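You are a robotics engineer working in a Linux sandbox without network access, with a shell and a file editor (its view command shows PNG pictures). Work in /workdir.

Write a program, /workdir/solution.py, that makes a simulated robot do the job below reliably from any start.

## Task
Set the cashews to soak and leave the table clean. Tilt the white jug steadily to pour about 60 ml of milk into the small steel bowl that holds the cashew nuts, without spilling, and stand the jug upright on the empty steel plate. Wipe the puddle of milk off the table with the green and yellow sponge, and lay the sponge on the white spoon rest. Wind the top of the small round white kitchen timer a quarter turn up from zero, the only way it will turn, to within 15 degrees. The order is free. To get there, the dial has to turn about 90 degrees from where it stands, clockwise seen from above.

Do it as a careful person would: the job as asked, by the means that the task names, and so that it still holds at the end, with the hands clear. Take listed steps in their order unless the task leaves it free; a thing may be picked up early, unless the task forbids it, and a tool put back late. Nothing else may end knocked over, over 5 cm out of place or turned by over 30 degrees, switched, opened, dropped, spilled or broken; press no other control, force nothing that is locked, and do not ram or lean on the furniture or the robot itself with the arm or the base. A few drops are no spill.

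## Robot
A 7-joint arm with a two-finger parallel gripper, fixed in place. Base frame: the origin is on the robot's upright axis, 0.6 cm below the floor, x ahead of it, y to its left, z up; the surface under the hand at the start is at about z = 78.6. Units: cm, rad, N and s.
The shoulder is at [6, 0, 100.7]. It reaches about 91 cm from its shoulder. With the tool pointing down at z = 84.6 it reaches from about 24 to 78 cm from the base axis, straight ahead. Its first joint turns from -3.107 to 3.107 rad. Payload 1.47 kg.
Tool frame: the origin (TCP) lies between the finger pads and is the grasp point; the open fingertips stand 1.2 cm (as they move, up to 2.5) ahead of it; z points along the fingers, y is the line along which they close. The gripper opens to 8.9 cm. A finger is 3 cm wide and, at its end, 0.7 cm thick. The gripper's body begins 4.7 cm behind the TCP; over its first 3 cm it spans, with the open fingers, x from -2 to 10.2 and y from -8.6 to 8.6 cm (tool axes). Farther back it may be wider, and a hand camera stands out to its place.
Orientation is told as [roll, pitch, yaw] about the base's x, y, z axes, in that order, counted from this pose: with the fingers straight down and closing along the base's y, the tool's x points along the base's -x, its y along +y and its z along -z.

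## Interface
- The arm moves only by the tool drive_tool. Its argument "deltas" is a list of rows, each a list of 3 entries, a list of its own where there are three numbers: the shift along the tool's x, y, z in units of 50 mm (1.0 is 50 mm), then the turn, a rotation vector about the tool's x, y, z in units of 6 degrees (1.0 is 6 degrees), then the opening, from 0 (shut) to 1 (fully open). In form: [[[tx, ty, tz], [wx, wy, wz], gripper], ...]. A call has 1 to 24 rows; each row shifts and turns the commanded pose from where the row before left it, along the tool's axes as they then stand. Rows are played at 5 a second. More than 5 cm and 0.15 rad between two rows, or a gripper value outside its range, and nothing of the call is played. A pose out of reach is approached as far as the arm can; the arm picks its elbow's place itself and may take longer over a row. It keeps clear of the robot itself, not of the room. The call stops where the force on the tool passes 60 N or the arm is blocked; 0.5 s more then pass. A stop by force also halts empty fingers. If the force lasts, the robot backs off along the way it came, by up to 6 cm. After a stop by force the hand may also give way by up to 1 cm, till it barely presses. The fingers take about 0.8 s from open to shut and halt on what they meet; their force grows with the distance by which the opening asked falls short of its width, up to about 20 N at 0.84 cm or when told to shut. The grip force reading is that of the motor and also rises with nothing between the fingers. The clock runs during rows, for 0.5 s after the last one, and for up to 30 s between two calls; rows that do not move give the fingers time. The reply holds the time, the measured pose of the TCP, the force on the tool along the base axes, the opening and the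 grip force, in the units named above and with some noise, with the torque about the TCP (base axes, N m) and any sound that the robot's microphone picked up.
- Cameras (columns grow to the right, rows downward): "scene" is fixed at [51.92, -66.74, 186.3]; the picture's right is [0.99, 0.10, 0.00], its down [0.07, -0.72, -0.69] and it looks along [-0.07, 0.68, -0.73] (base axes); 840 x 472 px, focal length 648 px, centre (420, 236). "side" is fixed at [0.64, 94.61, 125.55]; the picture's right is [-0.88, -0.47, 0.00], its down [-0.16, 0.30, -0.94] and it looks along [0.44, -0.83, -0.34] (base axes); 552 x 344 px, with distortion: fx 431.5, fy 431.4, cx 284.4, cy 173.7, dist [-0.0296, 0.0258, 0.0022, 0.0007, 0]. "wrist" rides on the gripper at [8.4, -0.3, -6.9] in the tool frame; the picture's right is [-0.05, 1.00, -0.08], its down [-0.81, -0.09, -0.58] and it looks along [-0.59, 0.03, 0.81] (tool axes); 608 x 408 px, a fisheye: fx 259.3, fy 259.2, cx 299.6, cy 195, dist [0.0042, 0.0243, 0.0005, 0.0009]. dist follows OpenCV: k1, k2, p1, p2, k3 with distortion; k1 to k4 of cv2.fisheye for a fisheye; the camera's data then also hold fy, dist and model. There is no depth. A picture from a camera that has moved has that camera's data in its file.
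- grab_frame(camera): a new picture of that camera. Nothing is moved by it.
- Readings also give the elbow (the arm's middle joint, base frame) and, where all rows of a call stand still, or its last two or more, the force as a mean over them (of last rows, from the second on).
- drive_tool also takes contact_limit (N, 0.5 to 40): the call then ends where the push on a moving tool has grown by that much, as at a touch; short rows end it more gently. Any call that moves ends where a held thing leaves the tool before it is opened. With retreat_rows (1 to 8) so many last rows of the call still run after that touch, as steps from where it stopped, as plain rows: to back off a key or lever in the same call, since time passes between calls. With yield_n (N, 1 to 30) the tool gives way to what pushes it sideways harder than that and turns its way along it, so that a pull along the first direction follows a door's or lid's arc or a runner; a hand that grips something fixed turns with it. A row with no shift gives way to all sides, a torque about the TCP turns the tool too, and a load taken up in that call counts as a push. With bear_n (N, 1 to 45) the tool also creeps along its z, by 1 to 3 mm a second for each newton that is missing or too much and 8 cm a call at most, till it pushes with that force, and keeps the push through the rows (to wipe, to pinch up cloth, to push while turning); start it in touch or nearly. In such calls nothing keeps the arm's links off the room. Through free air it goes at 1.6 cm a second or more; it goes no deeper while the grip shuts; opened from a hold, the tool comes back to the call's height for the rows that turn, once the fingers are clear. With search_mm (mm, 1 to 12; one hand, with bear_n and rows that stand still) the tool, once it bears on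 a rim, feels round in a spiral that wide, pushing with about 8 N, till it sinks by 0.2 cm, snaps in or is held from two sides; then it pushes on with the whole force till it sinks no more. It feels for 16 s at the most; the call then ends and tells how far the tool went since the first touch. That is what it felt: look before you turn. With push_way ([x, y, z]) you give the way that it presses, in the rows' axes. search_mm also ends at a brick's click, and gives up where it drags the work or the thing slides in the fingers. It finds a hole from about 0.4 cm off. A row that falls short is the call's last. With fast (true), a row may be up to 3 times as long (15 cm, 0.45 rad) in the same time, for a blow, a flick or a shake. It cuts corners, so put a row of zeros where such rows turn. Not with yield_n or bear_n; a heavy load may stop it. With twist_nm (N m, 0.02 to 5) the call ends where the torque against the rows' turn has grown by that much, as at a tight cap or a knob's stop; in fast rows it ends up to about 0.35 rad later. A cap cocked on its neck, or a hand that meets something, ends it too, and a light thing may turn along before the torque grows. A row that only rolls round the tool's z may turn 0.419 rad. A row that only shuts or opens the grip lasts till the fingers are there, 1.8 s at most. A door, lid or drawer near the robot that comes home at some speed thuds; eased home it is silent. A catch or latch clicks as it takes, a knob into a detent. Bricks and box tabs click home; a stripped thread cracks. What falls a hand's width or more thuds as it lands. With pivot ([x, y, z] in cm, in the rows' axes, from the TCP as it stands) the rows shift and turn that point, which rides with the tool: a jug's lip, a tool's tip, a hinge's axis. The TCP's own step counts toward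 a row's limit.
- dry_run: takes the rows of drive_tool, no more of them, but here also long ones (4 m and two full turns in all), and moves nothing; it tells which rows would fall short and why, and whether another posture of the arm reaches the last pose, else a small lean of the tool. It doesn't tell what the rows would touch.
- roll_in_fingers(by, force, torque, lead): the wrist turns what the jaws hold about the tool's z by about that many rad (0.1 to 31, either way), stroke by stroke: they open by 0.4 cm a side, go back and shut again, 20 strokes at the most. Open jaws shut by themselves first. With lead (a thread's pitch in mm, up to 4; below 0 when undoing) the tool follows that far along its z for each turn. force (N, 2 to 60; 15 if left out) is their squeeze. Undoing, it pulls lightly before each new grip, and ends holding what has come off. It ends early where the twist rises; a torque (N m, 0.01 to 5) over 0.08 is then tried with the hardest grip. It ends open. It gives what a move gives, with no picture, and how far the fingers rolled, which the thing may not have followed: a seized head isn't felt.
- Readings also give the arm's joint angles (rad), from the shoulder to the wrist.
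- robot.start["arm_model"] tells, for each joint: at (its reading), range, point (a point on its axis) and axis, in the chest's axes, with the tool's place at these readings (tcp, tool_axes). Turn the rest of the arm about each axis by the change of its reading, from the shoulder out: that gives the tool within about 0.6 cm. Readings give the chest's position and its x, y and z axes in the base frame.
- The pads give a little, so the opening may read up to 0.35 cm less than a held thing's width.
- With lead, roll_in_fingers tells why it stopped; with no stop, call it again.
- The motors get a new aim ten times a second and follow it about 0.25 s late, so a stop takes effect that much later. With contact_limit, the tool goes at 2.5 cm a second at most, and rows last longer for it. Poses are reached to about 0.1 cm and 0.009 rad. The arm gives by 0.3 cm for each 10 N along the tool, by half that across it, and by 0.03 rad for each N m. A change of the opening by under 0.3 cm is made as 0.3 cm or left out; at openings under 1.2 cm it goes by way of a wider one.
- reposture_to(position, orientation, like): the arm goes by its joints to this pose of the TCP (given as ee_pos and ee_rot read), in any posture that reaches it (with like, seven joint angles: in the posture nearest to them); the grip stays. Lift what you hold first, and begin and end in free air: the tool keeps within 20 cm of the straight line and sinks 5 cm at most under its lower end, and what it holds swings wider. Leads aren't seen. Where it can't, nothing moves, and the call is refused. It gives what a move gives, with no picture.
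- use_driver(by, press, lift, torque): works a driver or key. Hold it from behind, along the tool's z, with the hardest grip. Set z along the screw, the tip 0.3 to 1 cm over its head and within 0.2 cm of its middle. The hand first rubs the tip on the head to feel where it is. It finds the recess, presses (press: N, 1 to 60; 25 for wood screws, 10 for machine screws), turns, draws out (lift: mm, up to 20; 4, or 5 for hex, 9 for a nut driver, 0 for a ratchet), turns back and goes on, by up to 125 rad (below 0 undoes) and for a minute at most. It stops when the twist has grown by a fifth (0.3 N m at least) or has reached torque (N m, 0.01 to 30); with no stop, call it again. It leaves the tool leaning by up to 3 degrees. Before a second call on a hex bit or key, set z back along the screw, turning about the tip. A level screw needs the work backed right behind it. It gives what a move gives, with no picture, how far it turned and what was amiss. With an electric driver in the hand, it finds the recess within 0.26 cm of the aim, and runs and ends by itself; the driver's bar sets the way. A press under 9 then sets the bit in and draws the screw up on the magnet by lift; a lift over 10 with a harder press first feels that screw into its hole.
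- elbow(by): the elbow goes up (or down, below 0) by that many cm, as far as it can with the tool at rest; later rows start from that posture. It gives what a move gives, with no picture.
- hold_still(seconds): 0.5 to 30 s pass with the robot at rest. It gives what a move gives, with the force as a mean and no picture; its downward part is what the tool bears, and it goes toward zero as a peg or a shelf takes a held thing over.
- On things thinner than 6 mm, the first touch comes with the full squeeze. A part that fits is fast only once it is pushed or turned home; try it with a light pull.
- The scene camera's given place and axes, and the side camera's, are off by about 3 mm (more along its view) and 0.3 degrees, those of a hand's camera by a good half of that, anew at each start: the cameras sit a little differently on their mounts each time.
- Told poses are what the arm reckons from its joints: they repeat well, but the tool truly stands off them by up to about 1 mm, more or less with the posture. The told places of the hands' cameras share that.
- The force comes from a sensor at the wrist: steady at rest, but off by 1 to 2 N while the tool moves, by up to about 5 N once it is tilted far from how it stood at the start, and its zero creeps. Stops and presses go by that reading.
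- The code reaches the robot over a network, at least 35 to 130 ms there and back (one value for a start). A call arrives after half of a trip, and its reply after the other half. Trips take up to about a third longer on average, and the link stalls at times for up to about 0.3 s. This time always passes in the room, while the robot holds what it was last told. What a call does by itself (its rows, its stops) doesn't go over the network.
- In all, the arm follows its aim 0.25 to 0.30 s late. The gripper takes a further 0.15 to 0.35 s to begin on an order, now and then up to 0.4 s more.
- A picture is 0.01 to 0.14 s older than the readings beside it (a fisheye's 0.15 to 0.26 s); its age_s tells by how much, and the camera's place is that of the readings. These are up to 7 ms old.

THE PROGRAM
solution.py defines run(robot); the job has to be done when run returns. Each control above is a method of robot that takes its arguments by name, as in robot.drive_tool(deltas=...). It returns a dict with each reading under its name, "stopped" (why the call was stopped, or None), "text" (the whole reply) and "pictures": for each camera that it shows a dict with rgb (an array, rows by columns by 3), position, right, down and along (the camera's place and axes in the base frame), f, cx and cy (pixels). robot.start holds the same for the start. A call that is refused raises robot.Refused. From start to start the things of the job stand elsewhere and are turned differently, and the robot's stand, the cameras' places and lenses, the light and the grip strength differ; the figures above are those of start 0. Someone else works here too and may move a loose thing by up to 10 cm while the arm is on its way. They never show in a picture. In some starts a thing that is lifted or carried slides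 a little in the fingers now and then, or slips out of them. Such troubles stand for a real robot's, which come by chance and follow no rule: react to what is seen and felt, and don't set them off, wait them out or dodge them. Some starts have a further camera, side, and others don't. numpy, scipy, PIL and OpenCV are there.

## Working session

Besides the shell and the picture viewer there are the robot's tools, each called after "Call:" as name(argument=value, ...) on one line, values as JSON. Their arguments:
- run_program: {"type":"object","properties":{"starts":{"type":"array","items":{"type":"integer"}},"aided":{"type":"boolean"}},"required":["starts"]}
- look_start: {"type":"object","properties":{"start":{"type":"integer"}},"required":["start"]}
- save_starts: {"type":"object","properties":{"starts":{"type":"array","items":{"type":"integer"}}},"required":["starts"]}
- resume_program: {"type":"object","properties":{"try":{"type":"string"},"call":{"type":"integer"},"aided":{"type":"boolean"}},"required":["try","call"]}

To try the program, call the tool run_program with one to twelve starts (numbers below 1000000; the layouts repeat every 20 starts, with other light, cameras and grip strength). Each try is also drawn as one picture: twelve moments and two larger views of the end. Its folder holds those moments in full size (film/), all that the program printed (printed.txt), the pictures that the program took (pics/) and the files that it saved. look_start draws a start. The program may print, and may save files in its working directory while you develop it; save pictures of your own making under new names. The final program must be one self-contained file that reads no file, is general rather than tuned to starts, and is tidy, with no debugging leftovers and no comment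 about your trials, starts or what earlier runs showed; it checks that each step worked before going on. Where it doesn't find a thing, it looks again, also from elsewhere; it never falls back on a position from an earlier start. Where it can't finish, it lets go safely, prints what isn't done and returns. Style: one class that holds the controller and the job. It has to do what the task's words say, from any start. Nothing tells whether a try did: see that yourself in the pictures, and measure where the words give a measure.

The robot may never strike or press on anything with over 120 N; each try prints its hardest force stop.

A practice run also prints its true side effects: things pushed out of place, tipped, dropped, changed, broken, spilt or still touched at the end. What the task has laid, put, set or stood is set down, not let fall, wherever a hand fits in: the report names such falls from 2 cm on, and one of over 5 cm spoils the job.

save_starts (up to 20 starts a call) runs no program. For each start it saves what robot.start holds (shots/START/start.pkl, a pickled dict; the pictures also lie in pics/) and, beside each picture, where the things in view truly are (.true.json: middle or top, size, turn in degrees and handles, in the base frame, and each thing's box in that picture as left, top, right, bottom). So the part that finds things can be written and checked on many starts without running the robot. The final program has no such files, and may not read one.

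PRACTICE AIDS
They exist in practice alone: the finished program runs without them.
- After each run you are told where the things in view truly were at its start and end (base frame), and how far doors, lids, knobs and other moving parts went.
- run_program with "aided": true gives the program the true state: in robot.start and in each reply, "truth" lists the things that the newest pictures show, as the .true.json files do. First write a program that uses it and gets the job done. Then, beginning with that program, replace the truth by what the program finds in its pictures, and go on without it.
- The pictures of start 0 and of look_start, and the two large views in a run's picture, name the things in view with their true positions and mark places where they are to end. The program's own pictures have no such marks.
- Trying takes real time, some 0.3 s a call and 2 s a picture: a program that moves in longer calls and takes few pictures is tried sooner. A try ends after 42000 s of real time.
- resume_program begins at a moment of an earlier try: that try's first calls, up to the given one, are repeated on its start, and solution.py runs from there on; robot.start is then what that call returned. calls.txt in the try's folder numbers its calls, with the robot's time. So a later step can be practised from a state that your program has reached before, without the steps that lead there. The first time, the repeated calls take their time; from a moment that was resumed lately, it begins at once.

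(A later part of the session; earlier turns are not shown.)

```bash
cd /workdir/dev && cat p0_head.py
```

```text
"""Soak the cashews, wipe up the puddle and wind the timer.

Things are found by matching their outlines to the edges in pictures. The place of a thing
and the pose of the hand are both (x, y, z, yaw, lean): a thing's origin is in its foot, the
hand's at the TCP with x towards the camera and z up the wrist. Leaning tips z towards -x.
Units: cm, rad, N, ml.
"""
from contextlib import suppress
from types import SimpleNamespace

import cv2
import numpy as np
from scipy.spatial.transform import Rotation

UP = np.array([0.0, 0.0, 1.0, 0.0, 0.0])
HALF_TURN = np.diag([-1.0, -1.0, 1.0])
HAND_TO_TOOL = np.array([1.0, -1.0, -1.0])
FULL_OPENING = 8.9
NOMINAL_TABLE = 78.2
CRUISE_HEIGHT = 19.0
CARRY_GAP = 3.0
CAMERA_EYE = np.array([8.4, 0.0, 6.9])

# The least score at which a thing counts as seen, in the order in which things are sought.
GOOD_FIT = {"yellow bowl": 0.45, "sponge": 0.5, "spoon rest": 0.45, "plate": 0.3, "jug": 0.3,
            "timer": 0.33, "bowl": 0.37}
GOOD_SHORE = 0.35

# Rounds of views over the table, as (bearing in degrees, lean of the hand).
SURVEYS = (((75, 0), (55, 0.42), (25, 0), (0, 0.42), (-30, 0)),
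           ((-50, 0.2), (-20, 0.35), (5, 0), (30, 0.35), (55, 0), (85, 0.2)),
           ((100, 0), (70, 0.3), (40, 0.1), (15, 0.3), (-15, 0.1), (-55, 0)))

# Which parts of a place a fit may change, and by how much for each step.
ON_TABLE = (1, 1, 0, 0.2, 0)
ANY_HEIGHT = (1, 1, 1, 0.2, 0)
SLIDING = (1, 0, 1, 0.2, 0)
TIPPING = (1, 0, 1, 0.2, 0.2)

# The jug's x axis points to its handle. Its wall is listed as (height, outer radius).
JUG_WALL = np.array([(0, 2.72), (1, 3.1), (2, 3.42), (3, 3.68), (3.6, 3.75), (4.4, 3.68),
                     (5, 3.52), (6, 3.27), (7, 3.05), (8, 2.9), (9, 2.95), (10, 3.08)])
JUG_HANDLE = np.array([(3.1, 8.2), (4.2, 8.65), (5.3, 8.65), (6.3, 8.15), (6.95, 7.3), (7.15, 6.3),
                       (6.85, 5.1), (6.0, 3.9), (4.9, 3.05), (3.7, 2.7)])
JUG_HEIGHT, JUG_FLOOR, JUG_THICKNESS, JUG_LIP = 10.0, 0.5, 0.28, 3.9
JUG_GRASP = 6.1
LIP_HEAD = 0.94  # how far the milk stands over the lip while it runs
PORTION, LEAST_PORTION = 60.0, 48.0
BOWL_RADIUS, BOWL_HEIGHT = 4.77, 3.9
PLATE_FLOOR = 0.4
SPONGE_SIZE = np.array([9.4, 6.35, 3.15])
SPONGE_GRASP = 2.8
REST_HEIGHT = 1.5
TIMER_RADIUS, TIMER_HEIGHT, TIMER_GRASP = 3.1, 6.1, 6.0
WIND = np.radians(93)


# ---------------------------------------------------------------- geometry

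def heading(yaw):
    """A level step of 1 cm, to be added to a place."""
    return np.array([np.cos(yaw), np.sin(yaw), 0.0, 0.0, 0.0])


def bearing(vector):
    return np.arctan2(vector[1], vector[0])


def wrap(angle, period=2 * np.pi):
    return (angle + period / 2) % period - period / 2


def apart(a, b):
    """Distance in the table's plane."""
    return np.linalg.norm(np.asarray(a)[..., :2] - np.asarray(b)[..., :2], axis=-1)


def turned(place, yaw, lean=0.0):
    return np.r_[place[:3], yaw, lean]


def axes_of(place):
    return Rotation.from_euler("ZY", [place[3], -place[4]]).as_matrix()


def placed(points, places):
    """Points of a thing in the base frame, for one place or for an array of places."""
    x, y, z = np.asarray(points, np.float32).T
    px, py, pz, yaw, lean = np.moveaxis(np.asarray(places, np.float32)[..., None], -2, 0)
    x, z = np.cos(lean) * x - np.sin(lean) * z, np.sin(lean) * x + np.cos(lean) * z
    return np.stack([px + np.cos(yaw) * x - np.sin(yaw) * y, py + np.sin(yaw) * x + np.cos(yaw) * y, pz + z], -1)


def bringing(part, place):
    """The place of a whole that brings a part, given in the whole's frame, to this place."""
    whole = turned(place, *(place[3:] - part[3:]))
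    whole[:3] -= axes_of(whole) @ part[:3]
    return whole


def between(start, goal, step=4.0, turn=0.14):
    """Evenly spaced poses that lead to the goal."""
    change = goal - start
    count = np.ceil(max(np.linalg.norm(change[:3]) / step, np.linalg.norm(change[3:]) / turn, 1))
    return np.linspace(start, goal, int(count) + 1)[1:]


def ring(radius, z, count=32):
    angle = np.linspace(0, 2 * np.pi, count + 1)
    return np.stack([radius * np.cos(angle), radius * np.sin(angle), np.full(count + 1, z)], -1)


def disc(radius, z):
    return np.vstack([[(0, 0, z)], ring(radius / 2, z, 5)[1:], ring(radius, z, 10)[1:]])


def box(low, high):
    return np.array(np.meshgrid(*zip(low, high)), float).reshape(3, -1).T


def line(corners, spacing):
    """Evenly spaced points along a polyline."""
    corners = np.asarray(corners, float)
    run = np.r_[0, np.cumsum(np.linalg.norm(np.diff(corners, axis=0), axis=1))]
    at = np.linspace(0, run[-1], max(2, int(round(run[-1] / spacing)) + 1))
    return np.stack([np.interp(at, run, column) for column in corners.T], -1)


def grid_around(centre, radius, step):
    ticks = np.arange(-int(radius / step), int(radius / step) + 1) * step
    points = np.stack(np.meshgrid(ticks, ticks, [0.0]), -1).reshape(-1, 3)
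    return points[np.linalg.norm(points, axis=1) <= radius] + np.asarray(centre)[:3]


# ---------------------------------------------------------------- shapes

def shape(lines, tone, patch, solids=(), posts=(), yaws=range(0, 360, 360)):
    """lines: edges seen from any side; patch: points that show the tone; solids: convex parts
    that make the silhouette; posts: (x, y, height, radius) to keep clear of; yaws: turns to try."""
    return SimpleNamespace(lines=lines, tone=tone, patch=patch, solids=list(solids),
                           posts=np.reshape(posts, (-1, 4)), yaws=np.radians(yaws), period=np.radians(yaws.stop))


def spout_bulge(angle, z):
    """How far the spout stands out of the jug's round wall."""
    rise = np.clip((z - 7.8) / (JUG_HEIGHT - 7.8), 0, 1) ** 1.3
    return (JUG_LIP - JUG_WALL[-1, 1]) * rise * np.exp(-(wrap(angle - np.pi) / 0.4) ** 2)


def jug_bore(angle, z):
    return np.interp(z, *JUG_WALL.T) - JUG_THICKNESS + spout_bulge(angle, z)


def jug_shape():
    mouth = jug_bore(np.linspace(0, 2 * np.pi, 49), JUG_HEIGHT)
    rims = [ring(mouth + JUG_THICKNESS, JUG_HEIGHT - 0.1, 48), ring(mouth, JUG_HEIGHT - 0.05, 48)]
    hoops = [ring(radius, z) for z, radius in JUG_WALL]
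    body = [np.vstack(hoops[:8]), np.vstack(hoops[7:10]), np.vstack([hoops[9], rims[0]])]
    spine = np.insert(JUG_HANDLE, 1, 0, axis=1)
    knot = np.vstack([box((-0.28, -0.55, -0.28), (0.28, 0.55, 0.28)),
                      np.diag([0.44, 0.63, 0.44]), -np.diag([0.44, 0.63, 0.44])])
    handle = [np.vstack([a + knot, b + knot]) for a, b in zip(spine, spine[1:])]
    sides = [spine[:7] + (0, y, 0) for y in (-0.62, 0.62)]
    return shape(rims + sides, "pale", np.vstack([disc(2.5, 8), spine[1:6]]), body + handle,
                 [(0, 0, JUG_HEIGHT, JUG_LIP), (5.5, 0, 9.2, 2.2)], range(0, 360, 12))


def rest_shape():
    """The spoon rest, with its origin under the middle of its wide end. Its edge is listed as
    (x, half width, height on the left, height on the right)."""
    x, y, left, right = np.array([
        (5.75, 0, 1.15, 1.15), (5.4, 1.7, 1.05, 1.2), (4.7, 3.15, 0.95, 1.25), (3.2, 4.2, 0.8, 1.25),
        (1.5, 4.7, 0.7, 1.2), (-0.2, 4.78, 0.6, 1.1), (-2.1, 4.6, 0.5, 1.0), (-4.05, 3.9, 0.85, 0.95),
        (-5.35, 3.0, 1.4, 1.05), (-6.25, 2.43, 1.65, 1.2), (-14.2, 2.38, 1.45, 0.75), (-15.3, 1.7, 1.25, 0.75),
        (-15.9, 0.8, 1.05, 0.85)]).T
    edge = np.vstack([np.c_[x, y, left], np.c_[x, -y, right][::-1]])
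    patch = np.vstack([disc(3.6, 1.0), line([(-6, 0, 1), (-14, 0, 1)], 1.2)])
    return shape([edge], "white", patch, [], [(0, 0, 2.8, 5.6), (-8, 0, 2.8, 3), (-13, 0, 2.8, 3)], range(0, 360, 8))


def sponge_shape(size, tone):
    x, y = size[:2] / 2
    quarter = np.array([(x, y - 0.6), (x - 0.6, y)])
    corners = np.vstack([quarter, quarter[::-1] * (-1, 1), -quarter, quarter[::-1] * (1, -1), quarter[:1]])
    top, foot = (np.insert(corners, 2, z, axis=1) for z in (size[2] - 0.15, 0.15))
    return shape([top], tone, disc(0.75, size[2]) * (x, y, 1), [np.vstack([top, foot, line(foot, 1.5)])],
                 [(side * (x - y), 0, size[2], 1.3 * y) for side in (-1, 0, 1)], range(0, 180, 12))


def timer_shape():
    hoops = [ring(2.9, 0), ring(TIMER_RADIUS, 0.5), ring(TIMER_RADIUS, 5.0), ring(2.8, 5.7),
             ring(2.25, TIMER_HEIGHT + 0.1)]
    return shape([ring(2.95, 5.3)], "white", disc(1.9, TIMER_HEIGHT), [np.vstack(hoops)],
                 (0, 0, TIMER_HEIGHT, TIMER_RADIUS))


def vessel_shape(rings, tone, patch):
    radius, height = rings[0]
    return shape([ring(*hoop, 48) for hoop in rings], tone, patch, [], (0, 0, height + 0.3, radius))


SHAPES = {
    "jug": jug_shape(),
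    "spoon rest": rest_shape(),
    "timer": timer_shape(),
    "sponge": sponge_shape(SPONGE_SIZE, "green"),
    "bowl": vessel_shape([(BOWL_RADIUS, BOWL_HEIGHT), (4.2, BOWL_HEIGHT)], "nutty", disc(2.4, 1.6)),
    "plate": vessel_shape([(10.55, 2.1), (9.8, 2.1), (9.0, 0.3)], "plain", disc(6.5, PLATE_FLOOR)),
    "yellow bowl": vessel_shape([(10.05, 5.0), (9.4, 5.2)], "yellow", ring(9.0, 4.8, 12)),
}
PUDDLE = shape([ring(1, 0.05) * (4.6, 3.35, 1)], "plain", disc(1, 0.1) * (3.3, 2.1, 1), yaws=range(0, 180, 20))
WRIST_BODY = box((-6, -4.5, 5), (5, 4.5, 16))
CAMERA_BODY = box((3, -2.5, 4.7), (10.8, 2.5, 12))


def finger_reach(opening):
    """How far the fingertips stand ahead of the TCP."""
    return np.interp(opening, [0, 3, 5.2, 6.2, 7.2, FULL_OPENING], [2.5, 2.45, 2.2, 2.0, 1.75, 1.2])


def pads_shape():
    """The edges of the open pads that the wrist camera sees against the room."""
    edge = np.insert([(-1.5, 2.4), (-1.5, -0.95), (-1.25, -1.2), (1.2, -1.2)], 1, FULL_OPENING / 2, axis=1)
    return shape([edge, edge * (1, -1, 1)], "any", edge)


def hand_solids(opening):
    """Convex parts of the gripper in the hand's frame."""
    gap, tip = opening / 2, -finger_reach(opening)
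    finger = box((-1.55, gap, tip), (1.55, gap + 1.0, tip + 4))
    link = np.vstack([box((-1.7, gap + 0.3, tip + 3.8), (1.7, gap + 2.2, 4.7)),
                      box((-1.7, gap, tip + 5.3), (1.7, gap + 4.2, 7.5))])
    palm = [box((-2.0, y, 4.6), (3.0, y + 2.2, 7.5)) for y in (-4.4, -2.2, 0, 2.2)]
    return [part * (1, side, 1) for part in (finger, link) for side in (-1, 1)] + palm
```

```bash
cd /workdir/dev && cat p1_vision.py
```

```text
# ---------------------------------------------------------------- pictures

def project(view, points):
    """Pixels of points; what lies behind the camera falls outside the picture."""
    local = (np.asarray(points, np.float32) - np.float32(view.eye)) @ np.float32(view.axes)
    x, y, z = local[..., 0], local[..., 1], local[..., 2]
    k = view.dist
    if view.fisheye:
        across = np.hypot(x, y) + 1e-6
        angle = np.minimum(np.arctan2(across, z), 1.6)
        sq = angle * angle
        gain = angle * (1 + sq * (k[0] + sq * (k[1] + sq * (k[2] + sq * k[3])))) / across
        u, v = x * gain, y * gain
    else:
        z = np.maximum(z, 0.7 * np.hypot(x, y) + 1e-6)
        x, y = x / z, y / z
        sq = x * x + y * y
        gain = 1 + sq * (k[0] + sq * (k[1] + sq * k[4]))
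        u = x * gain + 2 * k[2] * x * y + k[3] * (sq + 2 * x * x)
        v = y * gain + 2 * k[3] * x * y + k[2] * (sq + 2 * y * y)
    return np.stack([view.fx * u + view.cx, view.fy * v + view.cy], -1)


def sample(image, pixels):
    """Interpolated values of an image; zero outside of it."""
    flat = np.asarray(pixels, np.float32).reshape(-1, 2)
    width = min(len(flat), 4096)
    table = np.pad(flat, ((0, -len(flat) % width), (0, 0))).reshape(-1, width, 2)
    values = cv2.remap(image, table, None, cv2.INTER_LINEAR).reshape((-1,) + image.shape[2:])
    return values[:len(flat)].reshape(pixels.shape[:-1] + image.shape[2:])


def blur(image, sigma):
    return cv2.GaussianBlur(image, (0, 0), sigma)


def ramp(value, zero, one):
    return np.clip((value - zero) / (one - zero), 0, 1)


def shadow_of(view, solids):
    """Mask of the pixels that convex solids cover."""
    mask = np.zeros(view.rgb.shape[:2], np.uint8)
    for solid in solids:
        cv2.fillConvexPoly(mask, cv2.convexHull(np.int32(np.round(project(view, solid)))), 1)
    return mask


def edge_field(log):
    """Strength and direction of edges as a doubled angle, so that either polarity counts alike."""
    layers = np.dstack([blur(log.mean(2), 0.8), blur(log[..., ::2] - log[..., 1:2], 1.3) * 0.8])
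    gx, gy = (cv2.Scharr(layers, -1, dx, 1 - dx) / 32 for dx in (1, 0))
    xx, yy, xy = (gx * gx).sum(2), (gy * gy).sum(2), (gx * gy).sum(2)
    norm = np.sqrt(xx + yy + 1e-9) * (np.sqrt(blur(xx + yy, 2.5)) + 0.015) * 1.25
    return np.dstack([(xx - yy) / norm, 2 * xy / norm])


def tone_maps(view):
    """How well each pixel fits each tone, measured against the colour of its surroundings."""
    small = view.rgb[::8, ::8].copy()
    hidden = view.clear[::8, ::8] < view.clear[::8, ::8].max()
    small[hidden] = np.median(small[~hidden], axis=0)
    around = cv2.resize(cv2.medianBlur(small, 41 if view.fisheye else 25), view.rgb.shape[1::-1])
    red, green, blue = np.moveaxis(blur(view.log, 1.0) - np.log(np.float32(around) + 10), 2, 0)
    light, warm, leaf = (red + green + blue) / 3, (red + green) / 2 - blue, green - np.maximum(red, blue)
    neutral = ramp(np.maximum(np.abs(warm), 2 * np.abs(red - green)), 0.45, 0.25)
    grey = blur(view.log.mean(2), 1.0)
    rough = blur(np.abs(grey - blur(grey, 2.0)), 1.5)
    return {"any": 1.0,
            "green": ramp(leaf, 0.05, 0.2),
            "yellow": ramp(warm, 0.25, 0.5) * ramp(leaf, 0.15, 0.05),
            "nutty": ramp(warm, 0.03, 0.2) * ramp(warm, 0.9, 0.6),
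            "white": ramp(light, -0.1, 0.15) * neutral,
            "pale": ramp(light, -0.9, -0.5) * neutral,
            "plain": ramp(rough, 0.009, 0.002) * ramp(light, -0.7, -0.4) * neutral}


def make_view(picture, screens=(), shift=0.0):
    """A picture prepared for matching. screens: solids that hide part of it; shift corrects its place."""
    view = SimpleNamespace(
        rgb=np.ascontiguousarray(picture["rgb"], np.uint8), eye=np.array(picture["position"], float) + shift,
        axes=np.array([picture["right"], picture["down"], picture["along"]], float).T,
        fx=float(picture["f"]), fy=float(picture.get("fy", picture["f"])),
        cx=float(picture["cx"]), cy=float(picture["cy"]), fisheye=picture.get("model") == "fisheye",
        dist=[float(k) for k in picture.get("dist", [0] * 5)])
    hidden = shadow_of(view, screens)
    if view.fisheye:
        hidden |= cv2.morphologyEx(np.uint8(blur(view.rgb, 1).max(2) < 4), cv2.MORPH_OPEN, np.ones((9, 9)))
    view.clear = np.float32(1 - cv2.dilate(hidden, np.ones((7, 7))))
    view.log = np.log(np.float32(view.rgb) + 10)
    edges = edge_field(view.log) * view.clear[..., None]
    view.sharp = np.dstack([edges, view.clear])
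    view.broad = np.dstack([1.8 * blur(edges, 2.2), view.clear])
    view.tones = {name: np.dstack([tone * view.clear, view.clear]) for name, tone in tone_maps(view).items()}
    return view


def reframed(view, origin, axes):
    """The same view, told in another frame."""
    return SimpleNamespace(**{**vars(view), "eye": (view.eye - origin) @ axes, "axes": axes.T @ view.axes})


# ---------------------------------------------------------------- matching

def strokes(lines, spacing):
    """Cuts lines into short strokes: an array of (start, end)."""
    cut = [line(corners, spacing) for corners in lines]
    return np.concatenate([np.stack([points[:-1], points[1:]], 1) for points in cut])


def outline(form, place, view):
    """The strokes that a thing shows to a camera: its lines and its silhouette."""
    parts = [strokes(form.lines, 0.5)]
    if form.solids:
        solids = [placed(solid, place) for solid in form.solids]
        hulls = [cv2.convexHull(project(view, solid), returnPoints=False)[:, 0] for solid in solids]
        rim = strokes([solid[np.r_[hull, hull[0]]] for solid, hull in zip(form.solids, hulls)], 0.4)
        inside = cv2.erode(shadow_of(view, solids), np.ones((5, 5)))
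        parts.append(rim[sample(inside, project(view, placed(rim.mean(1), place))) == 0])
    return np.concatenate(parts)


def edge_score(views, outlines, places, broad=False):
    """How well edges run along the strokes that are in sight."""
    total, seen = 0.0, 0.0
    for view, marks in zip(views, outlines):
        a, b = (project(view, placed(marks[:, end], places)) for end in (0, 1))
        cosine, sine, clear = np.moveaxis(sample(view.broad if broad else view.sharp, (a + b) / 2), -1, 0)
        dx, dy = np.moveaxis(b - a, -1, 0)
        support = (cosine * (dy * dy - dx * dx) - sine * 2 * dx * dy) / (dx * dx + dy * dy + 1e-9)
        total, seen = total + support.mean(-1), seen + clear.mean(-1)
    return total / np.maximum(seen, 0.1 + 0.3 * len(views))


def tone_score(views, form, places):
    sums = sum(sample(view.tones[form.tone], project(view, placed(form.patch, places))).mean(-2) for view in views)
    return 0.3 + 0.7 * (sums[..., 0] + 0.02) / (sums[..., 1] + 0.04)


def in_sight(form, place, view):
    """The share of a thing's lines that a view can show."""
    return sample(view.clear, project(view, placed(strokes(form.lines, 1.0)[:, 0], place))).mean()


def best_of(fits):
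    return max(fits, key=lambda fit: fit[1])


def refine(form, place, views, freedom=ON_TABLE):
    """Climbs to the best fit near a place. Returns the place and its score."""
    freedom = np.multiply(freedom, (1, 1, 1, len(form.yaws) > 1, 1))
    ways = np.array(np.meshgrid(*[[0, -size, size] if size else [0] for size in freedom])).reshape(5, -1).T
    for step, broad in ((0.4, True), (0.2, True), (0.12, False), (0.04, False)):
        outlines = [outline(form, place, view) for view in views]
        for _ in range(6):
            scores = edge_score(views, outlines, place + step * ways, broad)
            place = place + step * ways[scores.argmax()]
            if scores.argmax() == 0:
                break
    return place, float(scores.max() * tone_score(views, form, place))


def search(form, spots, views, count=5):
    """The best few fits of a thing among spots, best first, as (place, score)."""
    def rough_score(places, lines, spacing):
        marks = [strokes(lines, spacing)] * len(views)
        return (edge_score(views, marks, places, True) + 0.05) * tone_score(views, form, places)

    def all_turns(spots, yaws):
        return np.c_[np.repeat(spots, len(yaws), 0), np.tile(yaws, len(spots)), np.zeros(len(yaws) * len(spots))]

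    if len(spots) * len(form.yaws) > 15000:
        trials = [all_turns(spots, [yaw]) for yaw in form.yaws[::len(form.yaws) // 4 + 1]]
        promise = np.max([rough_score(trial, form.lines[:1], 2.0) * tone_score(views, form, trial)
                          for trial in trials], 0)
        spots = spots[np.argsort(promise)[-15000 // len(form.yaws):]]
    places = all_turns(spots, form.yaws)
    scores = rough_score(places, form.lines, 1.0)
    fits = []
    for _ in range(count):
        best = places[scores.argmax()]
        scores[apart(places, best) < 1.5] = -1
        fit = refine(form, best, views)
        if len(form.yaws) > 1:
            spun = all_turns(grid_around(fit[0], 0.45, 0.2), np.radians(range(0, 360, 4)))
            other = refine(form, spun[rough_score(spun, form.lines, 0.7).argmax()], views)
            fit = best_of([fit, other])
        fits.append(fit)
    return sorted(fits, key=lambda fit: -fit[1])


# ---------------------------------------------------------------- readings

def unrolled(view, place, radii, angles, heights):
    """Log colours of a round wall, by height and angle, and where they are in sight."""
    wall = np.stack(np.broadcast_arrays(radii * np.cos(angles), radii * np.sin(angles), heights[:, None]), -1)
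    pixels = project(view, placed(wall.reshape(-1, 3), place)).reshape(len(heights), len(angles), 2)
    return sample(view.log, pixels), sample(view.clear, pixels) > 0.99


def milk_level(views, jug):
    """Height of the milk line: there the far wall gives way to a lighter, warmer surface."""
    heights, angles = np.arange(3.5, 9.2, 0.04), np.pi + np.linspace(-1.0, 1.0, 90)
    radii = jug_bore(angles, heights[:, None])
    evidence = 0.0
    for view in views:
        place, _ = refine(SHAPES["jug"], jug, [view], ANY_HEIGHT)
        colours, clear = unrolled(view, place, radii, angles, heights)
        eye = (view.eye - place[:3]) @ axes_of(place)
        share = ((JUG_HEIGHT - heights) / (eye[2] - heights))[:, None]
        at_mouth = (1 - share) * radii * np.exp(1j * angles) + share * complex(*eye[:2])
        clear &= np.abs(at_mouth) < jug_bore(np.angle(at_mouth), JUG_HEIGHT) - 0.7
        milky = np.float32(colours @ (1.3, 1.3, -1.6))
        rise = np.gradient(blur(milky, 9) - blur(milky, 2), axis=0)
        evidence = evidence + (rise * clear).sum(1) / np.maximum(clear.sum(1), 45)
    return heights[evidence.argmax()]


def index_mark(view, timer):
    """Bearing of the red mark on the timer's base, or None if it does not face the camera."""
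    angles = bearing(view.eye - timer[:3]) + np.radians(np.arange(-46, 47))
    colours, clear = unrolled(view, turned(timer, 0), TIMER_RADIUS, angles, np.arange(2.5, 3.2, 0.1))
    red = ((colours @ (1, -0.5, -0.5)) * clear).mean(0)
    red = np.convolve(red - np.median(red), np.ones(3) / 3, "same")
    return angles[red.argmax()] if red.max() > 0.12 and 5 < red.argmax() < len(red) - 6 else None


def trace_puddle(views, centre):
    """The closed shore around a spot: a smooth line along which it gets darker outwards.
    Returns its points and how much it looks like the edge of a puddle."""
    radii, rays = np.arange(1.0, 9.0, 0.1), ring(1, 0, 48)[:-1]
    points = centre[:3] + radii[:, None] * rays[:, None]
    fall, seen = 0.0, 0.0
    for view in views:
        pixels = project(view, points)
        grey = sample(view.log, pixels).mean(-1)
        clear = cv2.erode(sample(view.clear, pixels), np.ones((1, 9))) > 0.99
        fall = fall - np.gradient(cv2.GaussianBlur(grey, (7, 1), 1.0), axis=1) * clear
        seen = seen + clear
    gain = np.tanh(fall / np.maximum(seen, 1) / 0.015)
    bend = 6.0 * (radii[:, None] - radii) ** 2 / radii * 2
    total, choices = np.zeros(len(radii)), []
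    for row in np.tile(gain, (3, 1)):
        choices.append((total - bend).argmax(1))
        total = row + (total - bend).max(1)
    path = [total.argmax()]
    for choice in choices[:0:-1]:
        path.append(choice[path[-1]])
    path = np.array(path[::-1][len(rays):2 * len(rays)])
    inside = radii < radii[path, None] - 0.7
    shore = np.sort(gain[np.arange(len(rays)), path])[:len(rays) * 2 // 3]
    return points[np.arange(len(rays)), path], shore.mean() - 2 * (np.abs(gain) * inside).sum() / (inside.sum() + 1)


def milk_left(view, shore):
    """Points of milk on and near the place of a puddle: smooth patches with a dark border."""
    pitch = 0.06
    ticks = np.arange(-10, 10, pitch)
    points = np.stack(np.meshgrid(ticks, ticks, [0.0]), -1)[:, :, 0] + shore.mean(0)
    pixels = project(view, points)
    grey, clear = sample(view.log, pixels).mean(-1), cv2.erode(sample(view.clear, pixels), np.ones((15, 15))) > 0.99
    dark = (blur(grey, 6) - blur(grey, 1.3)) * clear
    probe = cv2.getStructuringElement(cv2.MORPH_ELLIPSE, (11, 11))
    count, cores = cv2.connectedComponents(cv2.erode(np.uint8((dark < 0.01) & clear), probe))
    darkest, wet = cv2.dilate(dark, probe), np.zeros(grey.shape, bool)
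    for index in range(1, count):
        patch = cv2.dilate(np.uint8(cores == index), probe)
        border = darkest[patch > cv2.erode(patch, None, borderValue=0)]
        near = apart(points[patch > 0].mean(0), shore).min() < 3.5 or patch[len(ticks) // 2, len(ticks) // 2]
        if near and np.percentile(border, 25) * (patch.sum() * pitch ** 2) ** 0.1 > 0.048:
            wet |= patch > 0
    return points[wet]


# ---------------------------------------------------------------- the milk

def jug_cells(size=0.1):
    """x and z of the small cubes that fill the jug, and the volume of one."""
    across = np.arange(size / 2 - 4, 4, size)
    x, y, z = np.meshgrid(across, across, np.arange(JUG_FLOOR + size / 2, JUG_HEIGHT, size))
    inside = np.hypot(x, y) < jug_bore(np.arctan2(y, x), z)
    return x[inside], z[inside], size ** 3


def milk_volume(level):
    _, z, cell = jug_cells()
    return cell * ramp(level - z, -0.05, 0.05).sum()


def tilt_that_keeps(volume):
    """The tilt at which the jug stops pouring with this much milk left in it."""
    x, z, cell = jug_cells()
    tilts = np.radians(np.arange(90, 0, -2))
    ahead = x + JUG_LIP - JUG_THICKNESS / 2
    kept = [cell * ((z - JUG_HEIGHT) * np.cos(tilt) + ahead * np.sin(tilt) < LIP_HEAD).sum() for tilt in tilts]
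    return np.interp(volume, kept, tilts)


def pouring_place(bowl, yaw, tilt):
    """The jug at a tilt. Upright it is beside the bowl; as it tilts, its lip comes near the
    bowl's middle, as low as its belly allows over the rim."""
    offset, gap = (np.interp(tilt, (0, 0.42, 0.7), sizes) for sizes in ((6.5, 1.2, 1.2), (CARRY_GAP, 2.2, 1.6)))
    jug = bringing(np.array([-JUG_LIP, 0, JUG_HEIGHT, 0, 0]), turned(bowl + offset * heading(yaw), yaw, tilt))
    front = placed(line([(-radius, 0, z) for z, radius in JUG_WALL], 0.05), jug)
    ground = bowl[2] + BOWL_HEIGHT * ramp(apart(front, bowl), BOWL_RADIUS + 2.2, BOWL_RADIUS + 0.3)
    return jug + (ground + gap - front[:, 2]).max() * UP
```

```bash
cd /workdir/dev && cat p2_arm.py dbg.py
```

```text
# ---------------------------------------------------------------- the arm

def arm_model(start):
    model = {key: np.array(start["arm_model"][key], float)
             for key in ("at", "range", "point", "axis", "tcp", "tool_axes")}
    chest, axes = np.array(start["chest position"]), np.array(start["chest axes"])
    return SimpleNamespace(
        at=model["at"], low=model["range"][:, 0], high=model["range"][:, 1],
        points=model["point"] @ axes + chest, tcp=model["tcp"] @ axes + chest,
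        hinges=model["axis"] @ axes / np.linalg.norm(model["axis"], axis=1)[:, None],
        hand=Rotation.from_matrix((model["tool_axes"] @ axes).T * HAND_TO_TOOL).as_matrix())


def forward(arm, joints):
    """The TCP, the hand's axes, and each joint's point and axis."""
    turn, shift, points, hinges = np.eye(3), np.zeros(3), [], []
    for point, hinge, own in zip(arm.points, arm.hinges,
                                 Rotation.from_rotvec(arm.hinges * (joints - arm.at)[:, None]).as_matrix()):
        points.append(turn @ point + shift)
        hinges.append(turn @ hinge)
        turn = turn @ own
        shift = points[-1] - turn @ point
    return turn @ arm.tcp + shift, turn @ arm.hand, np.array(points), np.array(hinges)


def outwards(arm, place):
    """The bearing from the base to a place. With this yaw the last joint is in the middle of its range."""
    return bearing(place[:2] - arm.points[0, :2])


def posture_for(arm, pose):
    """Joint angles that reach a pose with the elbow up and away from their limits, and the miss in cm."""
    upright = np.array([outwards(arm, pose), 0, 0, 1.5, 0, 1.5, 0])
    joints = np.r_[upright[:6], np.clip(wrap(upright[0] - pose[3]), -2.5, 2.5)]
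    for round_ in range(60):
        tcp, axes, points, hinges = forward(arm, joints)
        miss = np.r_[(pose[:3] - tcp) / 30, Rotation.from_matrix(axes_of(pose) @ axes.T).as_rotvec()]
        jacobian = np.vstack([np.cross(hinges, tcp - points).T / 30, hinges.T])
        inverse = jacobian.T @ np.linalg.inv(jacobian @ jacobian.T + 1e-4 * np.eye(6))
        wish = (upright - joints) * (0.15, 0, 0.3, 0, 0.1, 0, 0) + np.clip(joints, arm.low + 0.5, arm.high - 0.5) - joints
        wish *= round_ < 50
        change = wish + inverse @ (miss - jacobian @ wish)
        joints = np.clip(joints + change * min(1, 0.4 / (np.abs(change).max() + 1e-9)), arm.low, arm.high)
    return joints, 30 * np.linalg.norm(miss)




# ======================= dev only
import pickle, traceback, time
LOG=[]; SHOTS=[]
def log(*a):
    LOG.append(' '.join(str(np.round(np.float64(x),2).tolist()) if isinstance(x,(np.ndarray,float,np.floating)) else str(x) for x in a))
class Dev(Cook):
    T={}
    def tr(self,reply):
        tr=reply.get('truth'); now={}
        for t in ((tr['things'] if isinstance(tr,dict) else tr) if tr else []):
            o=self.T.get(t['name'])
            if o and t['name'] not in('cashew','plantain slice') and apart(o['centre'],t['centre'])>(1.2 if t['name'] in('dial','kitchen timer') else .6) and not (getattr(self,'held',None) and self.held.name in t['name']):
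                log('  !!MOVED',t['name'],o['centre'],t['centre'],o.get('yaw'),t.get('yaw'),'hand',self.pose)
            self.T[t['name']]=now[t['name']]=t
        return now
    def note(self,reply):
        self.reply=reply
        if reply.get('stopped') and 'as much as was asked' not in reply['stopped']: log('  !!stopped',reply['stopped'],reply['ee_pos'],reply['contact_force'],reply['opening'],reply['grip_force'])
        if reply.get('sound'): log('  sound',reply['sound'])
        r=super().note(reply); self.tr(reply)
        return r
    def picture(self,camera):
        self.note(self.robot.hold_still(seconds=0.5))
        o=self.robot.grab_frame(camera=camera); now=self.tr(o); p=o['pictures'][camera]
        q=dict(p); q['rgb']=cv2.imencode('.png',p['rgb'])[1]; q['tool']=(self.pose[:3],self.axes*HAND_TO_TOOL); q['pose']=self.pose; q['opening']=self.opening; q['truth']=dict(self.T); q['now']=now
        q['tag']=len(SHOTS); q['by']=[f.name for f in traceback.extract_stack() if hasattr(Cook,f.name)][2:-1]; q['shift']=self.camera_shift[camera].copy(); q['places']={k:v.copy() for k,v in self.places.items()}; q['puddle']=self.puddle; q['table']=self.table
        q['held']=self.held and dict(vars(self.held)); q['joints']=self.joints; SHOTS.append(q)
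        return p
    def follow(self,poses,**k):
        super().follow(poses,**k); e=self.pose-poses[-1]; e[3]=wrap(e[3])
        if np.abs(e*(1,1,1,15,15)).max()>.45 and not 0<self.wound: log('  off',e,self.joints,k,self.reply['contact_force'])
        if (np.minimum(self.joints-self.arm.low,self.arm.high-self.joints)<.08).any(): log('  limit',self.joints)
    def inhand(self):
        t=self.T.get({'jug':'milk jug'}.get(self.held.name,self.held.name)) if self.held else None
        return ('true',(np.array(t['centre'])-self.pose[:3])@self.axes-([1.83,0,5] if self.held.name=='jug' else [0,0,1.58]),t.get('tilt'),'lean',np.degrees(self.pose[4])) if t else ()
    def track(self,name,views):
        r=super().track(name,views); self.sc=refine(self.shapes[name],self.places[name],views)[1]; self.cam='w' if views[0].fisheye else 'S'; return r
def traced(name):
    f=getattr(Dev,name)
    def g(self,*a,**k):
        args=[x for x in a if isinstance(x,(str,float,int))]
        try: r=f(self,*a,**k)
        except (RuntimeError,LookupError) as e: log(self.reply['clock'],name,*args,'!!RAISED',repr(e)); raise
        except Exception as e: log(self.reply['clock'],name,*args,'!!BUG',traceback.format_exc()); raise
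        x=[]
        if name=='first_look': x=[sorted(set(GOOD_FIT)-set(self.places)),self.puddle is None,self.table]
        if name=='track': x=[self.places.get(a[0])[:4],self.sc,self.cam]
        if name in('check_hold','lift'): x=[self.held.place,'op',self.opening,self.reply['grip_force'],*self.inhand()]
        if name in('touch_down',): x=[self.pose[2]-self.table,self.reply['contact_force'],self.opening,self.reply['grip_force']]
        if name=='align_scene_camera': x=['milk',self.milk,'table',self.table,self.T.get('steel serving plate',{}).get('foot_top_z'),self.camera_shift['scene']]
        if name=='carry': x=[self.pose-self.table*UP,'q',self.joints]
        if name=='turn_dial': x=[np.degrees(self.wound)]
        log(self.reply['clock'],'#%d'%(len(SHOTS)-1),name,*args,'->',r if isinstance(r,(float,np.floating,bool,np.bool_)) else '',*x)
        return r
    g.__name__=name; setattr(Dev,name,g)
for n in 'first_look seek_puddle track check_hold lift touch_down align_scene_camera bring_jug_to_bowl carry pour_milk soak_cashews stand_jug find_puddle rub_puddle wipe_puddle lay_sponge find_index turn_dial wind_timer withdraw recover'.split():
    if hasattr(Dev,n): traced(n)
def run(robot):
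    try: Dev(robot).work()
    finally:
        open('log.txt','w').write('\n'.join(LOG)+'\n'); pickle.dump(SHOTS,open('shots.pkl','wb'))
```

```bash
cd /workdir/dev && sed -n 1,420p p3_job.py
```

```text
class Cook:
    """Drives the robot, keeps track of the things on the table and does the job.
    A step that goes wrong raises an error and is taken up again from where it stands."""

    def __init__(self, robot):
        self.robot = robot
        self.arm = arm_model(robot.start)
        self.shapes = dict(SHAPES)
        self.places = {}
        self.table = NOMINAL_TABLE
        self.camera_shift = {"wrist": np.zeros(3), "scene": np.zeros(3)}
        self.width = FULL_OPENING
        self.held = None
        self.puddle = None
        self.wiping_begun = False
        self.milk = None
        self.poured = 0.0
        self.jug_on_plate = False
        self.wound = 0.0
        self.note(robot.start)

    # ------------------------------------------------------------ moving

    def note(self, reply):
        """Takes in the readings of a reply. The yaw is counted so that it follows the last joint."""
        self.opening, self.grip_force = reply["opening"], reply["grip_force"]
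        self.joints = np.array(reply["joint angles"])
        self.axes = Rotation.from_euler("xyz", reply["ee_rot"]).as_matrix() @ HALF_TURN
        position = np.array(reply["ee_pos"])
        near = outwards(self.arm, position) - self.joints[6]
        yaw = near + wrap(bearing(self.axes[:, 1]) - np.pi / 2 - near)
        self.pose = turned(position, yaw, np.arctan2(self.axes[2, 0], self.axes[2, 2]))
        if self.held is not None and self.grip_force < 1.2:
            name, self.held = self.held.name, None
            self.places[name] = np.r_[self.pose[:2], self.table + PLATE_FLOOR, yaw, 0.0]
            raise RuntimeError(f"the {name} has slipped out")
        return reply.get("stopped")

    def rows(self, poses):
        rows, position, axes = [], self.pose[:3], self.axes * HAND_TO_TOOL
        for pose in poses:
            goal = axes_of(pose) * HAND_TO_TOOL
            turn = Rotation.from_matrix(axes.T @ goal).as_rotvec(degrees=True)
            rows.append([((pose[:3] - position) @ axes / 5).tolist(), (turn / 6).tolist(), self.width / FULL_OPENING])
            position, axes = pose[:3], goal
        return rows

    def still_rows(self, count):
        return [[[0, 0, 0], [0, 0, 0], self.width / FULL_OPENING]] * count

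    def play(self, rows, **options):
        """Plays rows. Returns why they were stopped, if they were."""
        for first in range(0, len(rows), 24):
            stopped = self.note(self.robot.drive_tool(deltas=rows[first:first + 24], **options))
            if stopped:
                return stopped
        return None

    def follow(self, poses, **options):
        poses = np.vstack([between(a, b) for a, b in zip([self.pose, *poses], poses)])
        stopped = self.play(self.rows(poses), **options)
        if stopped:
            raise RuntimeError(f"a move was {stopped}")

    def unwound(self, goal):
        """The goal with its yaw counted the way round that the last joint can go."""
        middle = outwards(self.arm, goal)
        yaw = self.pose[3] + wrap(goal[3] - self.pose[3])
        if abs(yaw - self.pose[3]) > 0.3 or apart(goal, self.pose) > 5:
            yaw = middle + wrap(yaw - middle)
        return turned(goal, yaw, goal[4])

    def glide(self, goal, step=3.0, turn=0.14, **options):
        for _ in range(2):
            self.follow(between(self.pose, self.unwound(goal), step, turn), **options)
            if np.linalg.norm((goal - self.pose)[:3]) < 0.3:
                break

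    def rise_to(self, height, step=3.0):
        missing = self.table + height - self.pose[2]
        if missing > 0.3:
            self.glide(self.pose + missing * UP, step)

    def above(self, place, yaw=None, height=CRUISE_HEIGHT):
        """A pose over a place, drawn in or out to where the arm is at ease."""
        out, reach = outwards(self.arm, place), apart(place, self.arm.points[0])
        pose = np.r_[place[:2], self.table + height, out if yaw is None else yaw, 0.0]
        return pose + (np.clip(reach, 34, 64) - reach) * heading(out)

    def easy_yaw(self, place):
        """Of a long thing's two directions, the one that twists the wrist less."""
        middle = outwards(self.arm, place)
        return middle + wrap(place[3] - middle, np.pi)

    def travel(self, goal):
        """Takes the empty hand to a pose high over the table, into an easy posture."""
        self.rise_to(13)
        if self.pose[2] < self.table + CRUISE_HEIGHT - 1:
            self.follow([self.above(self.pose, self.pose[3])])
        orientation = Rotation.from_matrix(axes_of(goal) @ HALF_TURN).as_euler("xyz")
        try:
            self.note(self.robot.reposture_to(position=goal[:3].tolist(), orientation=orientation.tolist(),
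                                              like=posture_for(self.arm, goal)[0].tolist()))
        except self.robot.Refused:
            self.glide(goal)

    def hover(self, goal):
        """Takes the empty hand to a pose just over the things."""
        if apart(goal, self.pose) > 3 or abs(wrap(goal[3] - self.pose[3])) > 0.3:
            self.travel(self.above(goal, goal[3]))
        self.glide(goal)

    def set_fingers(self, width):
        self.width = width
        self.play(self.still_rows(3))

    # ------------------------------------------------------------ keeping clear

    def held_solids(self):
        if self.held is None:
            return []
        return [placed(solid, self.held.place) for solid in self.shapes[self.held.name].solids]

    def body_at(self, poses):
        return placed(np.vstack(hand_solids(self.opening) + self.held_solids() + [CAMERA_BODY]), poses)

    def posts(self, ignore=None):
        """The things on the table as upright posts: (middle of the top, radius)."""
        for name, place in self.places.items():
            if name != ignore and not self.holds(name):
                yield from zip(placed(self.shapes[name].posts[:, :3], place), self.shapes[name].posts[:, 3])

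    def clearance(self, poses, ignore=None):
        """For each pose, the least gap between the hand with what it holds and the things."""
        points = self.body_at(poses)
        gaps = np.full(points.shape[:-1], np.inf)
        for top, radius in self.posts(ignore):
            gaps = np.minimum(gaps, np.maximum(apart(points, top) - radius, points[..., 2] - top[2]))
        return gaps.min(-1)

    def safe_height(self, poses):
        """The least height of the hand that keeps it well over the table and the things at all these poses."""
        points = self.body_at(np.multiply(poses, (1, 1, 0, 1, 1)))
        ground = np.full(points.shape[:-1], self.table)
        for top, radius in self.posts():
            ground = np.maximum(ground, top[2] * (apart(points, top) < radius + 1.5))
        return (ground - points[..., 2]).max() + CARRY_GAP

    def remoteness(self, pose):
        """How far a pose is out of easy reach, or off the part of the table where the things stand."""
        hull = cv2.convexHull(np.float32([place[:2] for place in self.places.values()]))
        outside = -cv2.pointPolygonTest(hull, (float(pose[0]), float(pose[1])), True)
        return max(outside - 4, 0) + 3 * max(abs(apart(pose, self.arm.points[0]) - 46) - 19, 0)

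    def route(self, goal):
        """Corners of a low way to a pose, round the things rather than over them."""
        def way(swerve):
            across = heading(bearing(goal - self.pose) + np.pi / 2)
            corners = np.array([self.pose, (self.pose + goal) / 2 + swerve * across, goal])
            corners[:, 2] = self.safe_height(np.vstack([between(a, b, 1.5) for a, b in zip(corners, corners[1:])]))
            return corners

        corners = min(map(way, (0, -4, 4, -8, 8, -12, 12)),
                      key=lambda way: 8 * way[0, 2] + apart(way[1:], way[:-1]).sum() + 3 * self.remoteness(way[1]))
        corners[:, 2] = np.maximum(corners[:, 2], np.linspace(self.pose[2], goal[2], 3))
        return [*corners, goal]

    def carry(self, place):
        """Brings what is held to a place, and plans anew if it slides on the way."""
        for corner in self.route(self.unwound(self.holding_at(place))):
            if np.abs((corner - self.pose) * (1, 1, 1, 15, 15)).max() > 0.3:
                self.glide(corner, 1.5 if self.holds("jug") else 2.5, 0.11)
            if abs(self.opening - self.held.opening) > 0.15 and self.check_hold():
                self.carry(place)
                return

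    # ------------------------------------------------------------ looking

    def picture(self, camera):
        self.note(self.robot.hold_still(seconds=0.5))
        return self.robot.grab_frame(camera=camera)["pictures"][camera]

    def look(self, camera="wrist", screen_held=True, screens=()):
        """A new view, with the robot and what it holds screened out."""
        picture = self.picture(camera)
        parts = hand_solids(self.opening) + (self.held_solids() if screen_held else [])
        shift, screens = self.camera_shift[camera], list(screens)
        if camera == "wrist":
            shift = self.axes @ shift
        else:
            parts += [WRIST_BODY, CAMERA_BODY]
            knuckles = forward(self.arm, self.joints)[2][:, None] + np.vstack([ring(5, z, 8) for z in (-5, 5)])
            screens += [np.vstack(pair) for pair in zip(knuckles, knuckles[1:])]
        return make_view(picture, [part @ self.axes.T + self.pose[:3] for part in parts] + screens, shift)

    def survey_pose(self, degrees, lean):
        yaw = np.radians(degrees)
        return np.r_[self.arm.points[0, :2], self.table + 32, yaw, lean] + 48 * heading(yaw)

    def first_look(self):
        """Sets the wrist camera right by the fingers, then finds the table's height and the things."""
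        shots = []
        for station in SURVEYS[0]:
            self.travel(self.survey_pose(*station))
            shots.append((self.picture("wrist"), self.pose, self.axes))
        from_hand = [reframed(make_view(picture), pose[:3], axes) for picture, pose, axes in shots]
        pads, score = refine(pads_shape(), np.zeros(5), from_hand, ANY_HEIGHT)
        if score > 0.6:
            self.camera_shift["wrist"] = -pads[:3]
        views = [make_view(picture, [placed(part, pose) for part in hand_solids(self.opening)],
                           axes @ self.camera_shift["wrist"]) for picture, pose, axes in shots]
        names = list(GOOD_FIT)
        self.seek(names[:3], views)
        for name, place in self.places.items():
            self.places[name], _ = refine(self.shapes[name], place, views, ANY_HEIGHT)
        if self.places:
            self.set_table(np.median([place[2] for place in self.places.values()]))
        self.seek([name for name in names if name not in self.places], views)
        self.seek_puddle(views)

    def set_table(self, height):
        self.table = height
        for place in self.places.values():
            place[2] = height

    def align_scene_camera(self):
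        """Shifts the fixed camera so that it sees the things where the wrist camera saw them."""
        view = self.look("scene")
        fits = [(place, *refine(self.shapes[name], place, [view])) for name, place in self.places.items()
                if in_sight(self.shapes[name], place, view) > 0.7]
        offsets = [(place - fit)[:3] for place, fit, score in fits if score > 0.35]
        if len(offsets) > 1:
            self.camera_shift["scene"] += np.median(offsets, 0)

    def free_spots(self, centre, radius, step, name):
        """Spots in reach where no other thing is known to stand at the same level."""
        spots = grid_around(centre, radius, step)
        free = np.abs(apart(spots, (0, 0)) - 56) < 34
        for other, place in self.places.items():
            if other != name and not self.holds(other) and abs(centre[2] - place[2]) < 0.2:
                free &= apart(spots, place) > self.shapes[other].posts[0, 3]
        return spots[free]

    def seek(self, names, views):
        """Looks for things all over the table."""
        for name in names:
            place, score = search(self.shapes[name], self.free_spots((0, 0, self.table), 90, 1.0, name), views)[0]
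            if score > GOOD_FIT[name]:
                self.places[name] = place

    def seek_puddle(self, views):
        spots = self.free_spots((0, 0, self.table), 78, 1.0, "puddle")
        traces = [trace_puddle(views, place) for place, _ in search(PUDDLE, spots, views, 16)]
        for shore, score in sorted(traces, key=lambda trace: -trace[1]):
            if score > GOOD_SHORE and apart(spots, shore.mean(0)).min() < 1:
                self.puddle = shore
                return

    def look_around(self):
        """Views of the whole table from new places, a few at a time."""
        for stations in SURVEYS[1:]:
            views = []
            for station in stations:
                self.travel(self.survey_pose(*station))
                views.append(self.look())
            yield views

    def ground_under(self, place):
        for name, height in (("plate", PLATE_FLOOR), ("spoon rest", REST_HEIGHT)):
            posts = self.shapes[name].posts
            if name in self.places and (apart(placed(posts[:, :3], self.places[name]), place) < posts[:, 3]).any():
                return self.table + height
        return self.table

    def track(self, name, views):
        """Finds a thing again near where it was. Returns how far it has moved, or None if it is not seen."""
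        form, known = self.shapes[name], self.places[name]
        place, score = refine(form, known, views)
        other, other_score = search(form, self.free_spots(known, 13, 0.6, name), views, 4)[0]
        if other_score > score + 0.05 or score < GOOD_FIT[name]:
            place, score = other, other_score
        if score < GOOD_FIT[name]:
            return None
        if known[2] > self.table + 0.2:
            place, _ = refine(form, place + (self.ground_under(place) - place[2]) * UP, views)
        self.places[name] = place
        return apart(place, known) + 4 * abs(wrap(place[3] - known[3], form.period))

    def refresh(self, view):
        """Keeps up with the things that a view shows well."""
        for name, place in self.places.items():
            if not self.holds(name) and in_sight(self.shapes[name], place, view) > 0.8:
                if refine(self.shapes[name], place, [view])[1] < 0.7 * GOOD_FIT[name]:
                    self.track(name, [view])

    def find(self, name):
        """Brings the empty hand over a thing and makes sure of its place, looking elsewhere if need be."""
        self.free_hand()
        wider = self.look_around()
        while True:
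            for height in (CRUISE_HEIGHT, CRUISE_HEIGHT + 10) if name in self.places else ():
                pose = self.above(self.places[name], height=height)
                pose[4] = 0.42 * ramp(apart(self.places[name], self.arm.points[0]), 58, 68)
                self.travel(pose)
                view = self.look()
                if self.track(name, [view]) is not None:
                    self.refresh(view)
                    return
            self.places.pop(name, None)
            views = next(wider, None)
            if views is None:
                raise LookupError(f"the {name} is not to be seen")
            self.seek([name], views)

    def close_in(self, name, pose_for, move):
        """Moves to a pose by a thing till a view from there shows the thing where it was taken to be."""
        for _ in range(5):
            move(pose_for(self.places[name]))
            view = self.look()
            moved = self.track(name, [view])
            if moved is None:
                if (self.track(name, [self.look("scene")]) or 0) < 2:
                    break
            elif moved < 0.8:
                return view
        raise RuntimeError(f"the {name} is no longer where it was")

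    def viewpoint(self, points, onward):
        """A place for what is held, on its way to the onward place, from where points are seen past it."""
        def cost(place):
            pose = self.holding_at(place)
            x, y, z = ((points - pose[:3]) @ axes_of(pose) - CAMERA_EYE).T
            hidden = np.mean((np.abs(x / z - 0.4) > 0.5) | (np.abs(np.abs(y / z) - 1.0) > 0.6))
            way = sum(0.3 * apart(pose, end) + 1.5 * abs(pose[3] - end[3]) for end in (self.pose, onward))
            return 30 * hidden + way + 4 * self.safe_height(pose) + self.remoteness(pose)

        centre = np.r_[points.mean(0)[:2], self.table + max(10 + self.held.place[2], CARRY_GAP), 0.0, 0.0]
        yaws = [onward[3], *(outwards(self.arm, centre) + np.radians(range(-100, 101, 25)))]
        return min((turned(centre, yaw) - 2 * heading(yaw) + side * heading(yaw + np.pi / 2)
                    for yaw in yaws for side in (-17, -14, -11, 11, 14, 17)), key=cost)

    def reach_with_load(self, name, place_for):
        """Closes in on a thing with a full hand. If it is lost from sight, it is sought with an empty one."""
        try:
            self.close_in(name, place_for, self.carry)
        except RuntimeError:
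            if self.held is not None:
                self.find(name)
            raise

    def approach(self, name, onward):
        """Makes sure of a thing's place from beside it, on the way to the place that onward gives."""
        edge = line(self.shapes[name].lines[0], 1.0)
        self.reach_with_load(name, lambda place: self.viewpoint(placed(edge, place), onward()))

    # ------------------------------------------------------------ holding

    def holds(self, name):
        return self.held is not None and self.held.name == name

    def surround(self, name, pose):
        """Lowers the open fingers round a thing, and checks that it is between them."""
        self.glide(pose + (self.pose[2] - pose[2]) * UP)
        self.glide(pose, 0.5, contact_limit=6)
        place, score = refine(self.shapes[name], self.places[name], [self.look()])
        if score < 0.7 * GOOD_FIT[name] or apart(place, self.places[name]) > 0.5:
            raise RuntimeError(f"the {name} is not between the fingers")

    def fit_in_hand(self, name, guess):
        """Where a thing sits between the fingers. It counts as tipped only where that fits much better."""
        form, views = self.shapes[name], [reframed(self.look(screen_held=False), self.pose[:3], self.axes)]
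        slides = [guess + (x, 0, z, 0, 0) for x in (0, -1, 1) for z in (0, -1.2, -2.4, -3.6, -4.8)
                  if form.posts[0, 2] + guess[2] + z > -2.6]
        place, score = best_of(refine(form, start, views, SLIDING) for start in slides)
        tips = [place + lean * np.array([-place[2], 0, 0, 0, 1]) for lean in (-0.2, 0.2)]
        tipped, better = best_of(refine(form, start, views, TIPPING) for start in tips)
        if better > score + 0.1 and abs(tipped[4] - place[4]) > 0.12:
            place, score = tipped, better
        return place if score > 0.25 else guess

    def lift(self, name):
        """Takes up a thing that the fingers have just shut on."""
        if self.grip_force < 2:
            raise RuntimeError(f"the fingers did not shut on the {name}")
        place = (self.places[name][2] - self.pose[2]) * UP
        self.held = SimpleNamespace(name=name, place=place, taken=place, opening=self.opening,
                                    source=turned(self.places[name], self.pose[3]))
        self.glide(self.pose + CARRY_GAP * UP, 0.6)
        self.need_firm_hold()

    def check_hold(self):
        """Follows what is held as it slides in the fingers. Returns whether it has slid."""
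        place = self.fit_in_hand(self.held.name, self.held.place)
        slid = np.abs((place - self.held.place) * (1, 1, 1, 5, 5)).max() > 0.45
        self.held.opening = self.opening
        if slid:
            self.held.place = place
        return slid

    def hangs_loosely(self):
        return np.abs((self.held.place - self.held.taken) * (1, 1, 1, 0, 10)).max() > 1.6

    def need_firm_hold(self):
        """Sets down what hangs loosely in the fingers, so that it can be taken anew."""
        name = self.held.name
        self.check_hold()
        if self.hangs_loosely():
            self.free_hand()
            raise RuntimeError(f"the {name} has slid in the fingers")

    def holding_at(self, place):
        """The pose of the hand that brings what it holds to a place."""
        return bringing(self.held.place, place)

    def held_place(self):
        return np.r_[placed([self.held.place[:3]], self.pose)[0], self.pose[3:] + self.held.place[3:]]

    def touch_down(self, place):
        """Lowers what is held till it stands at a place."""
        goal = self.unwound(self.holding_at(place))
```

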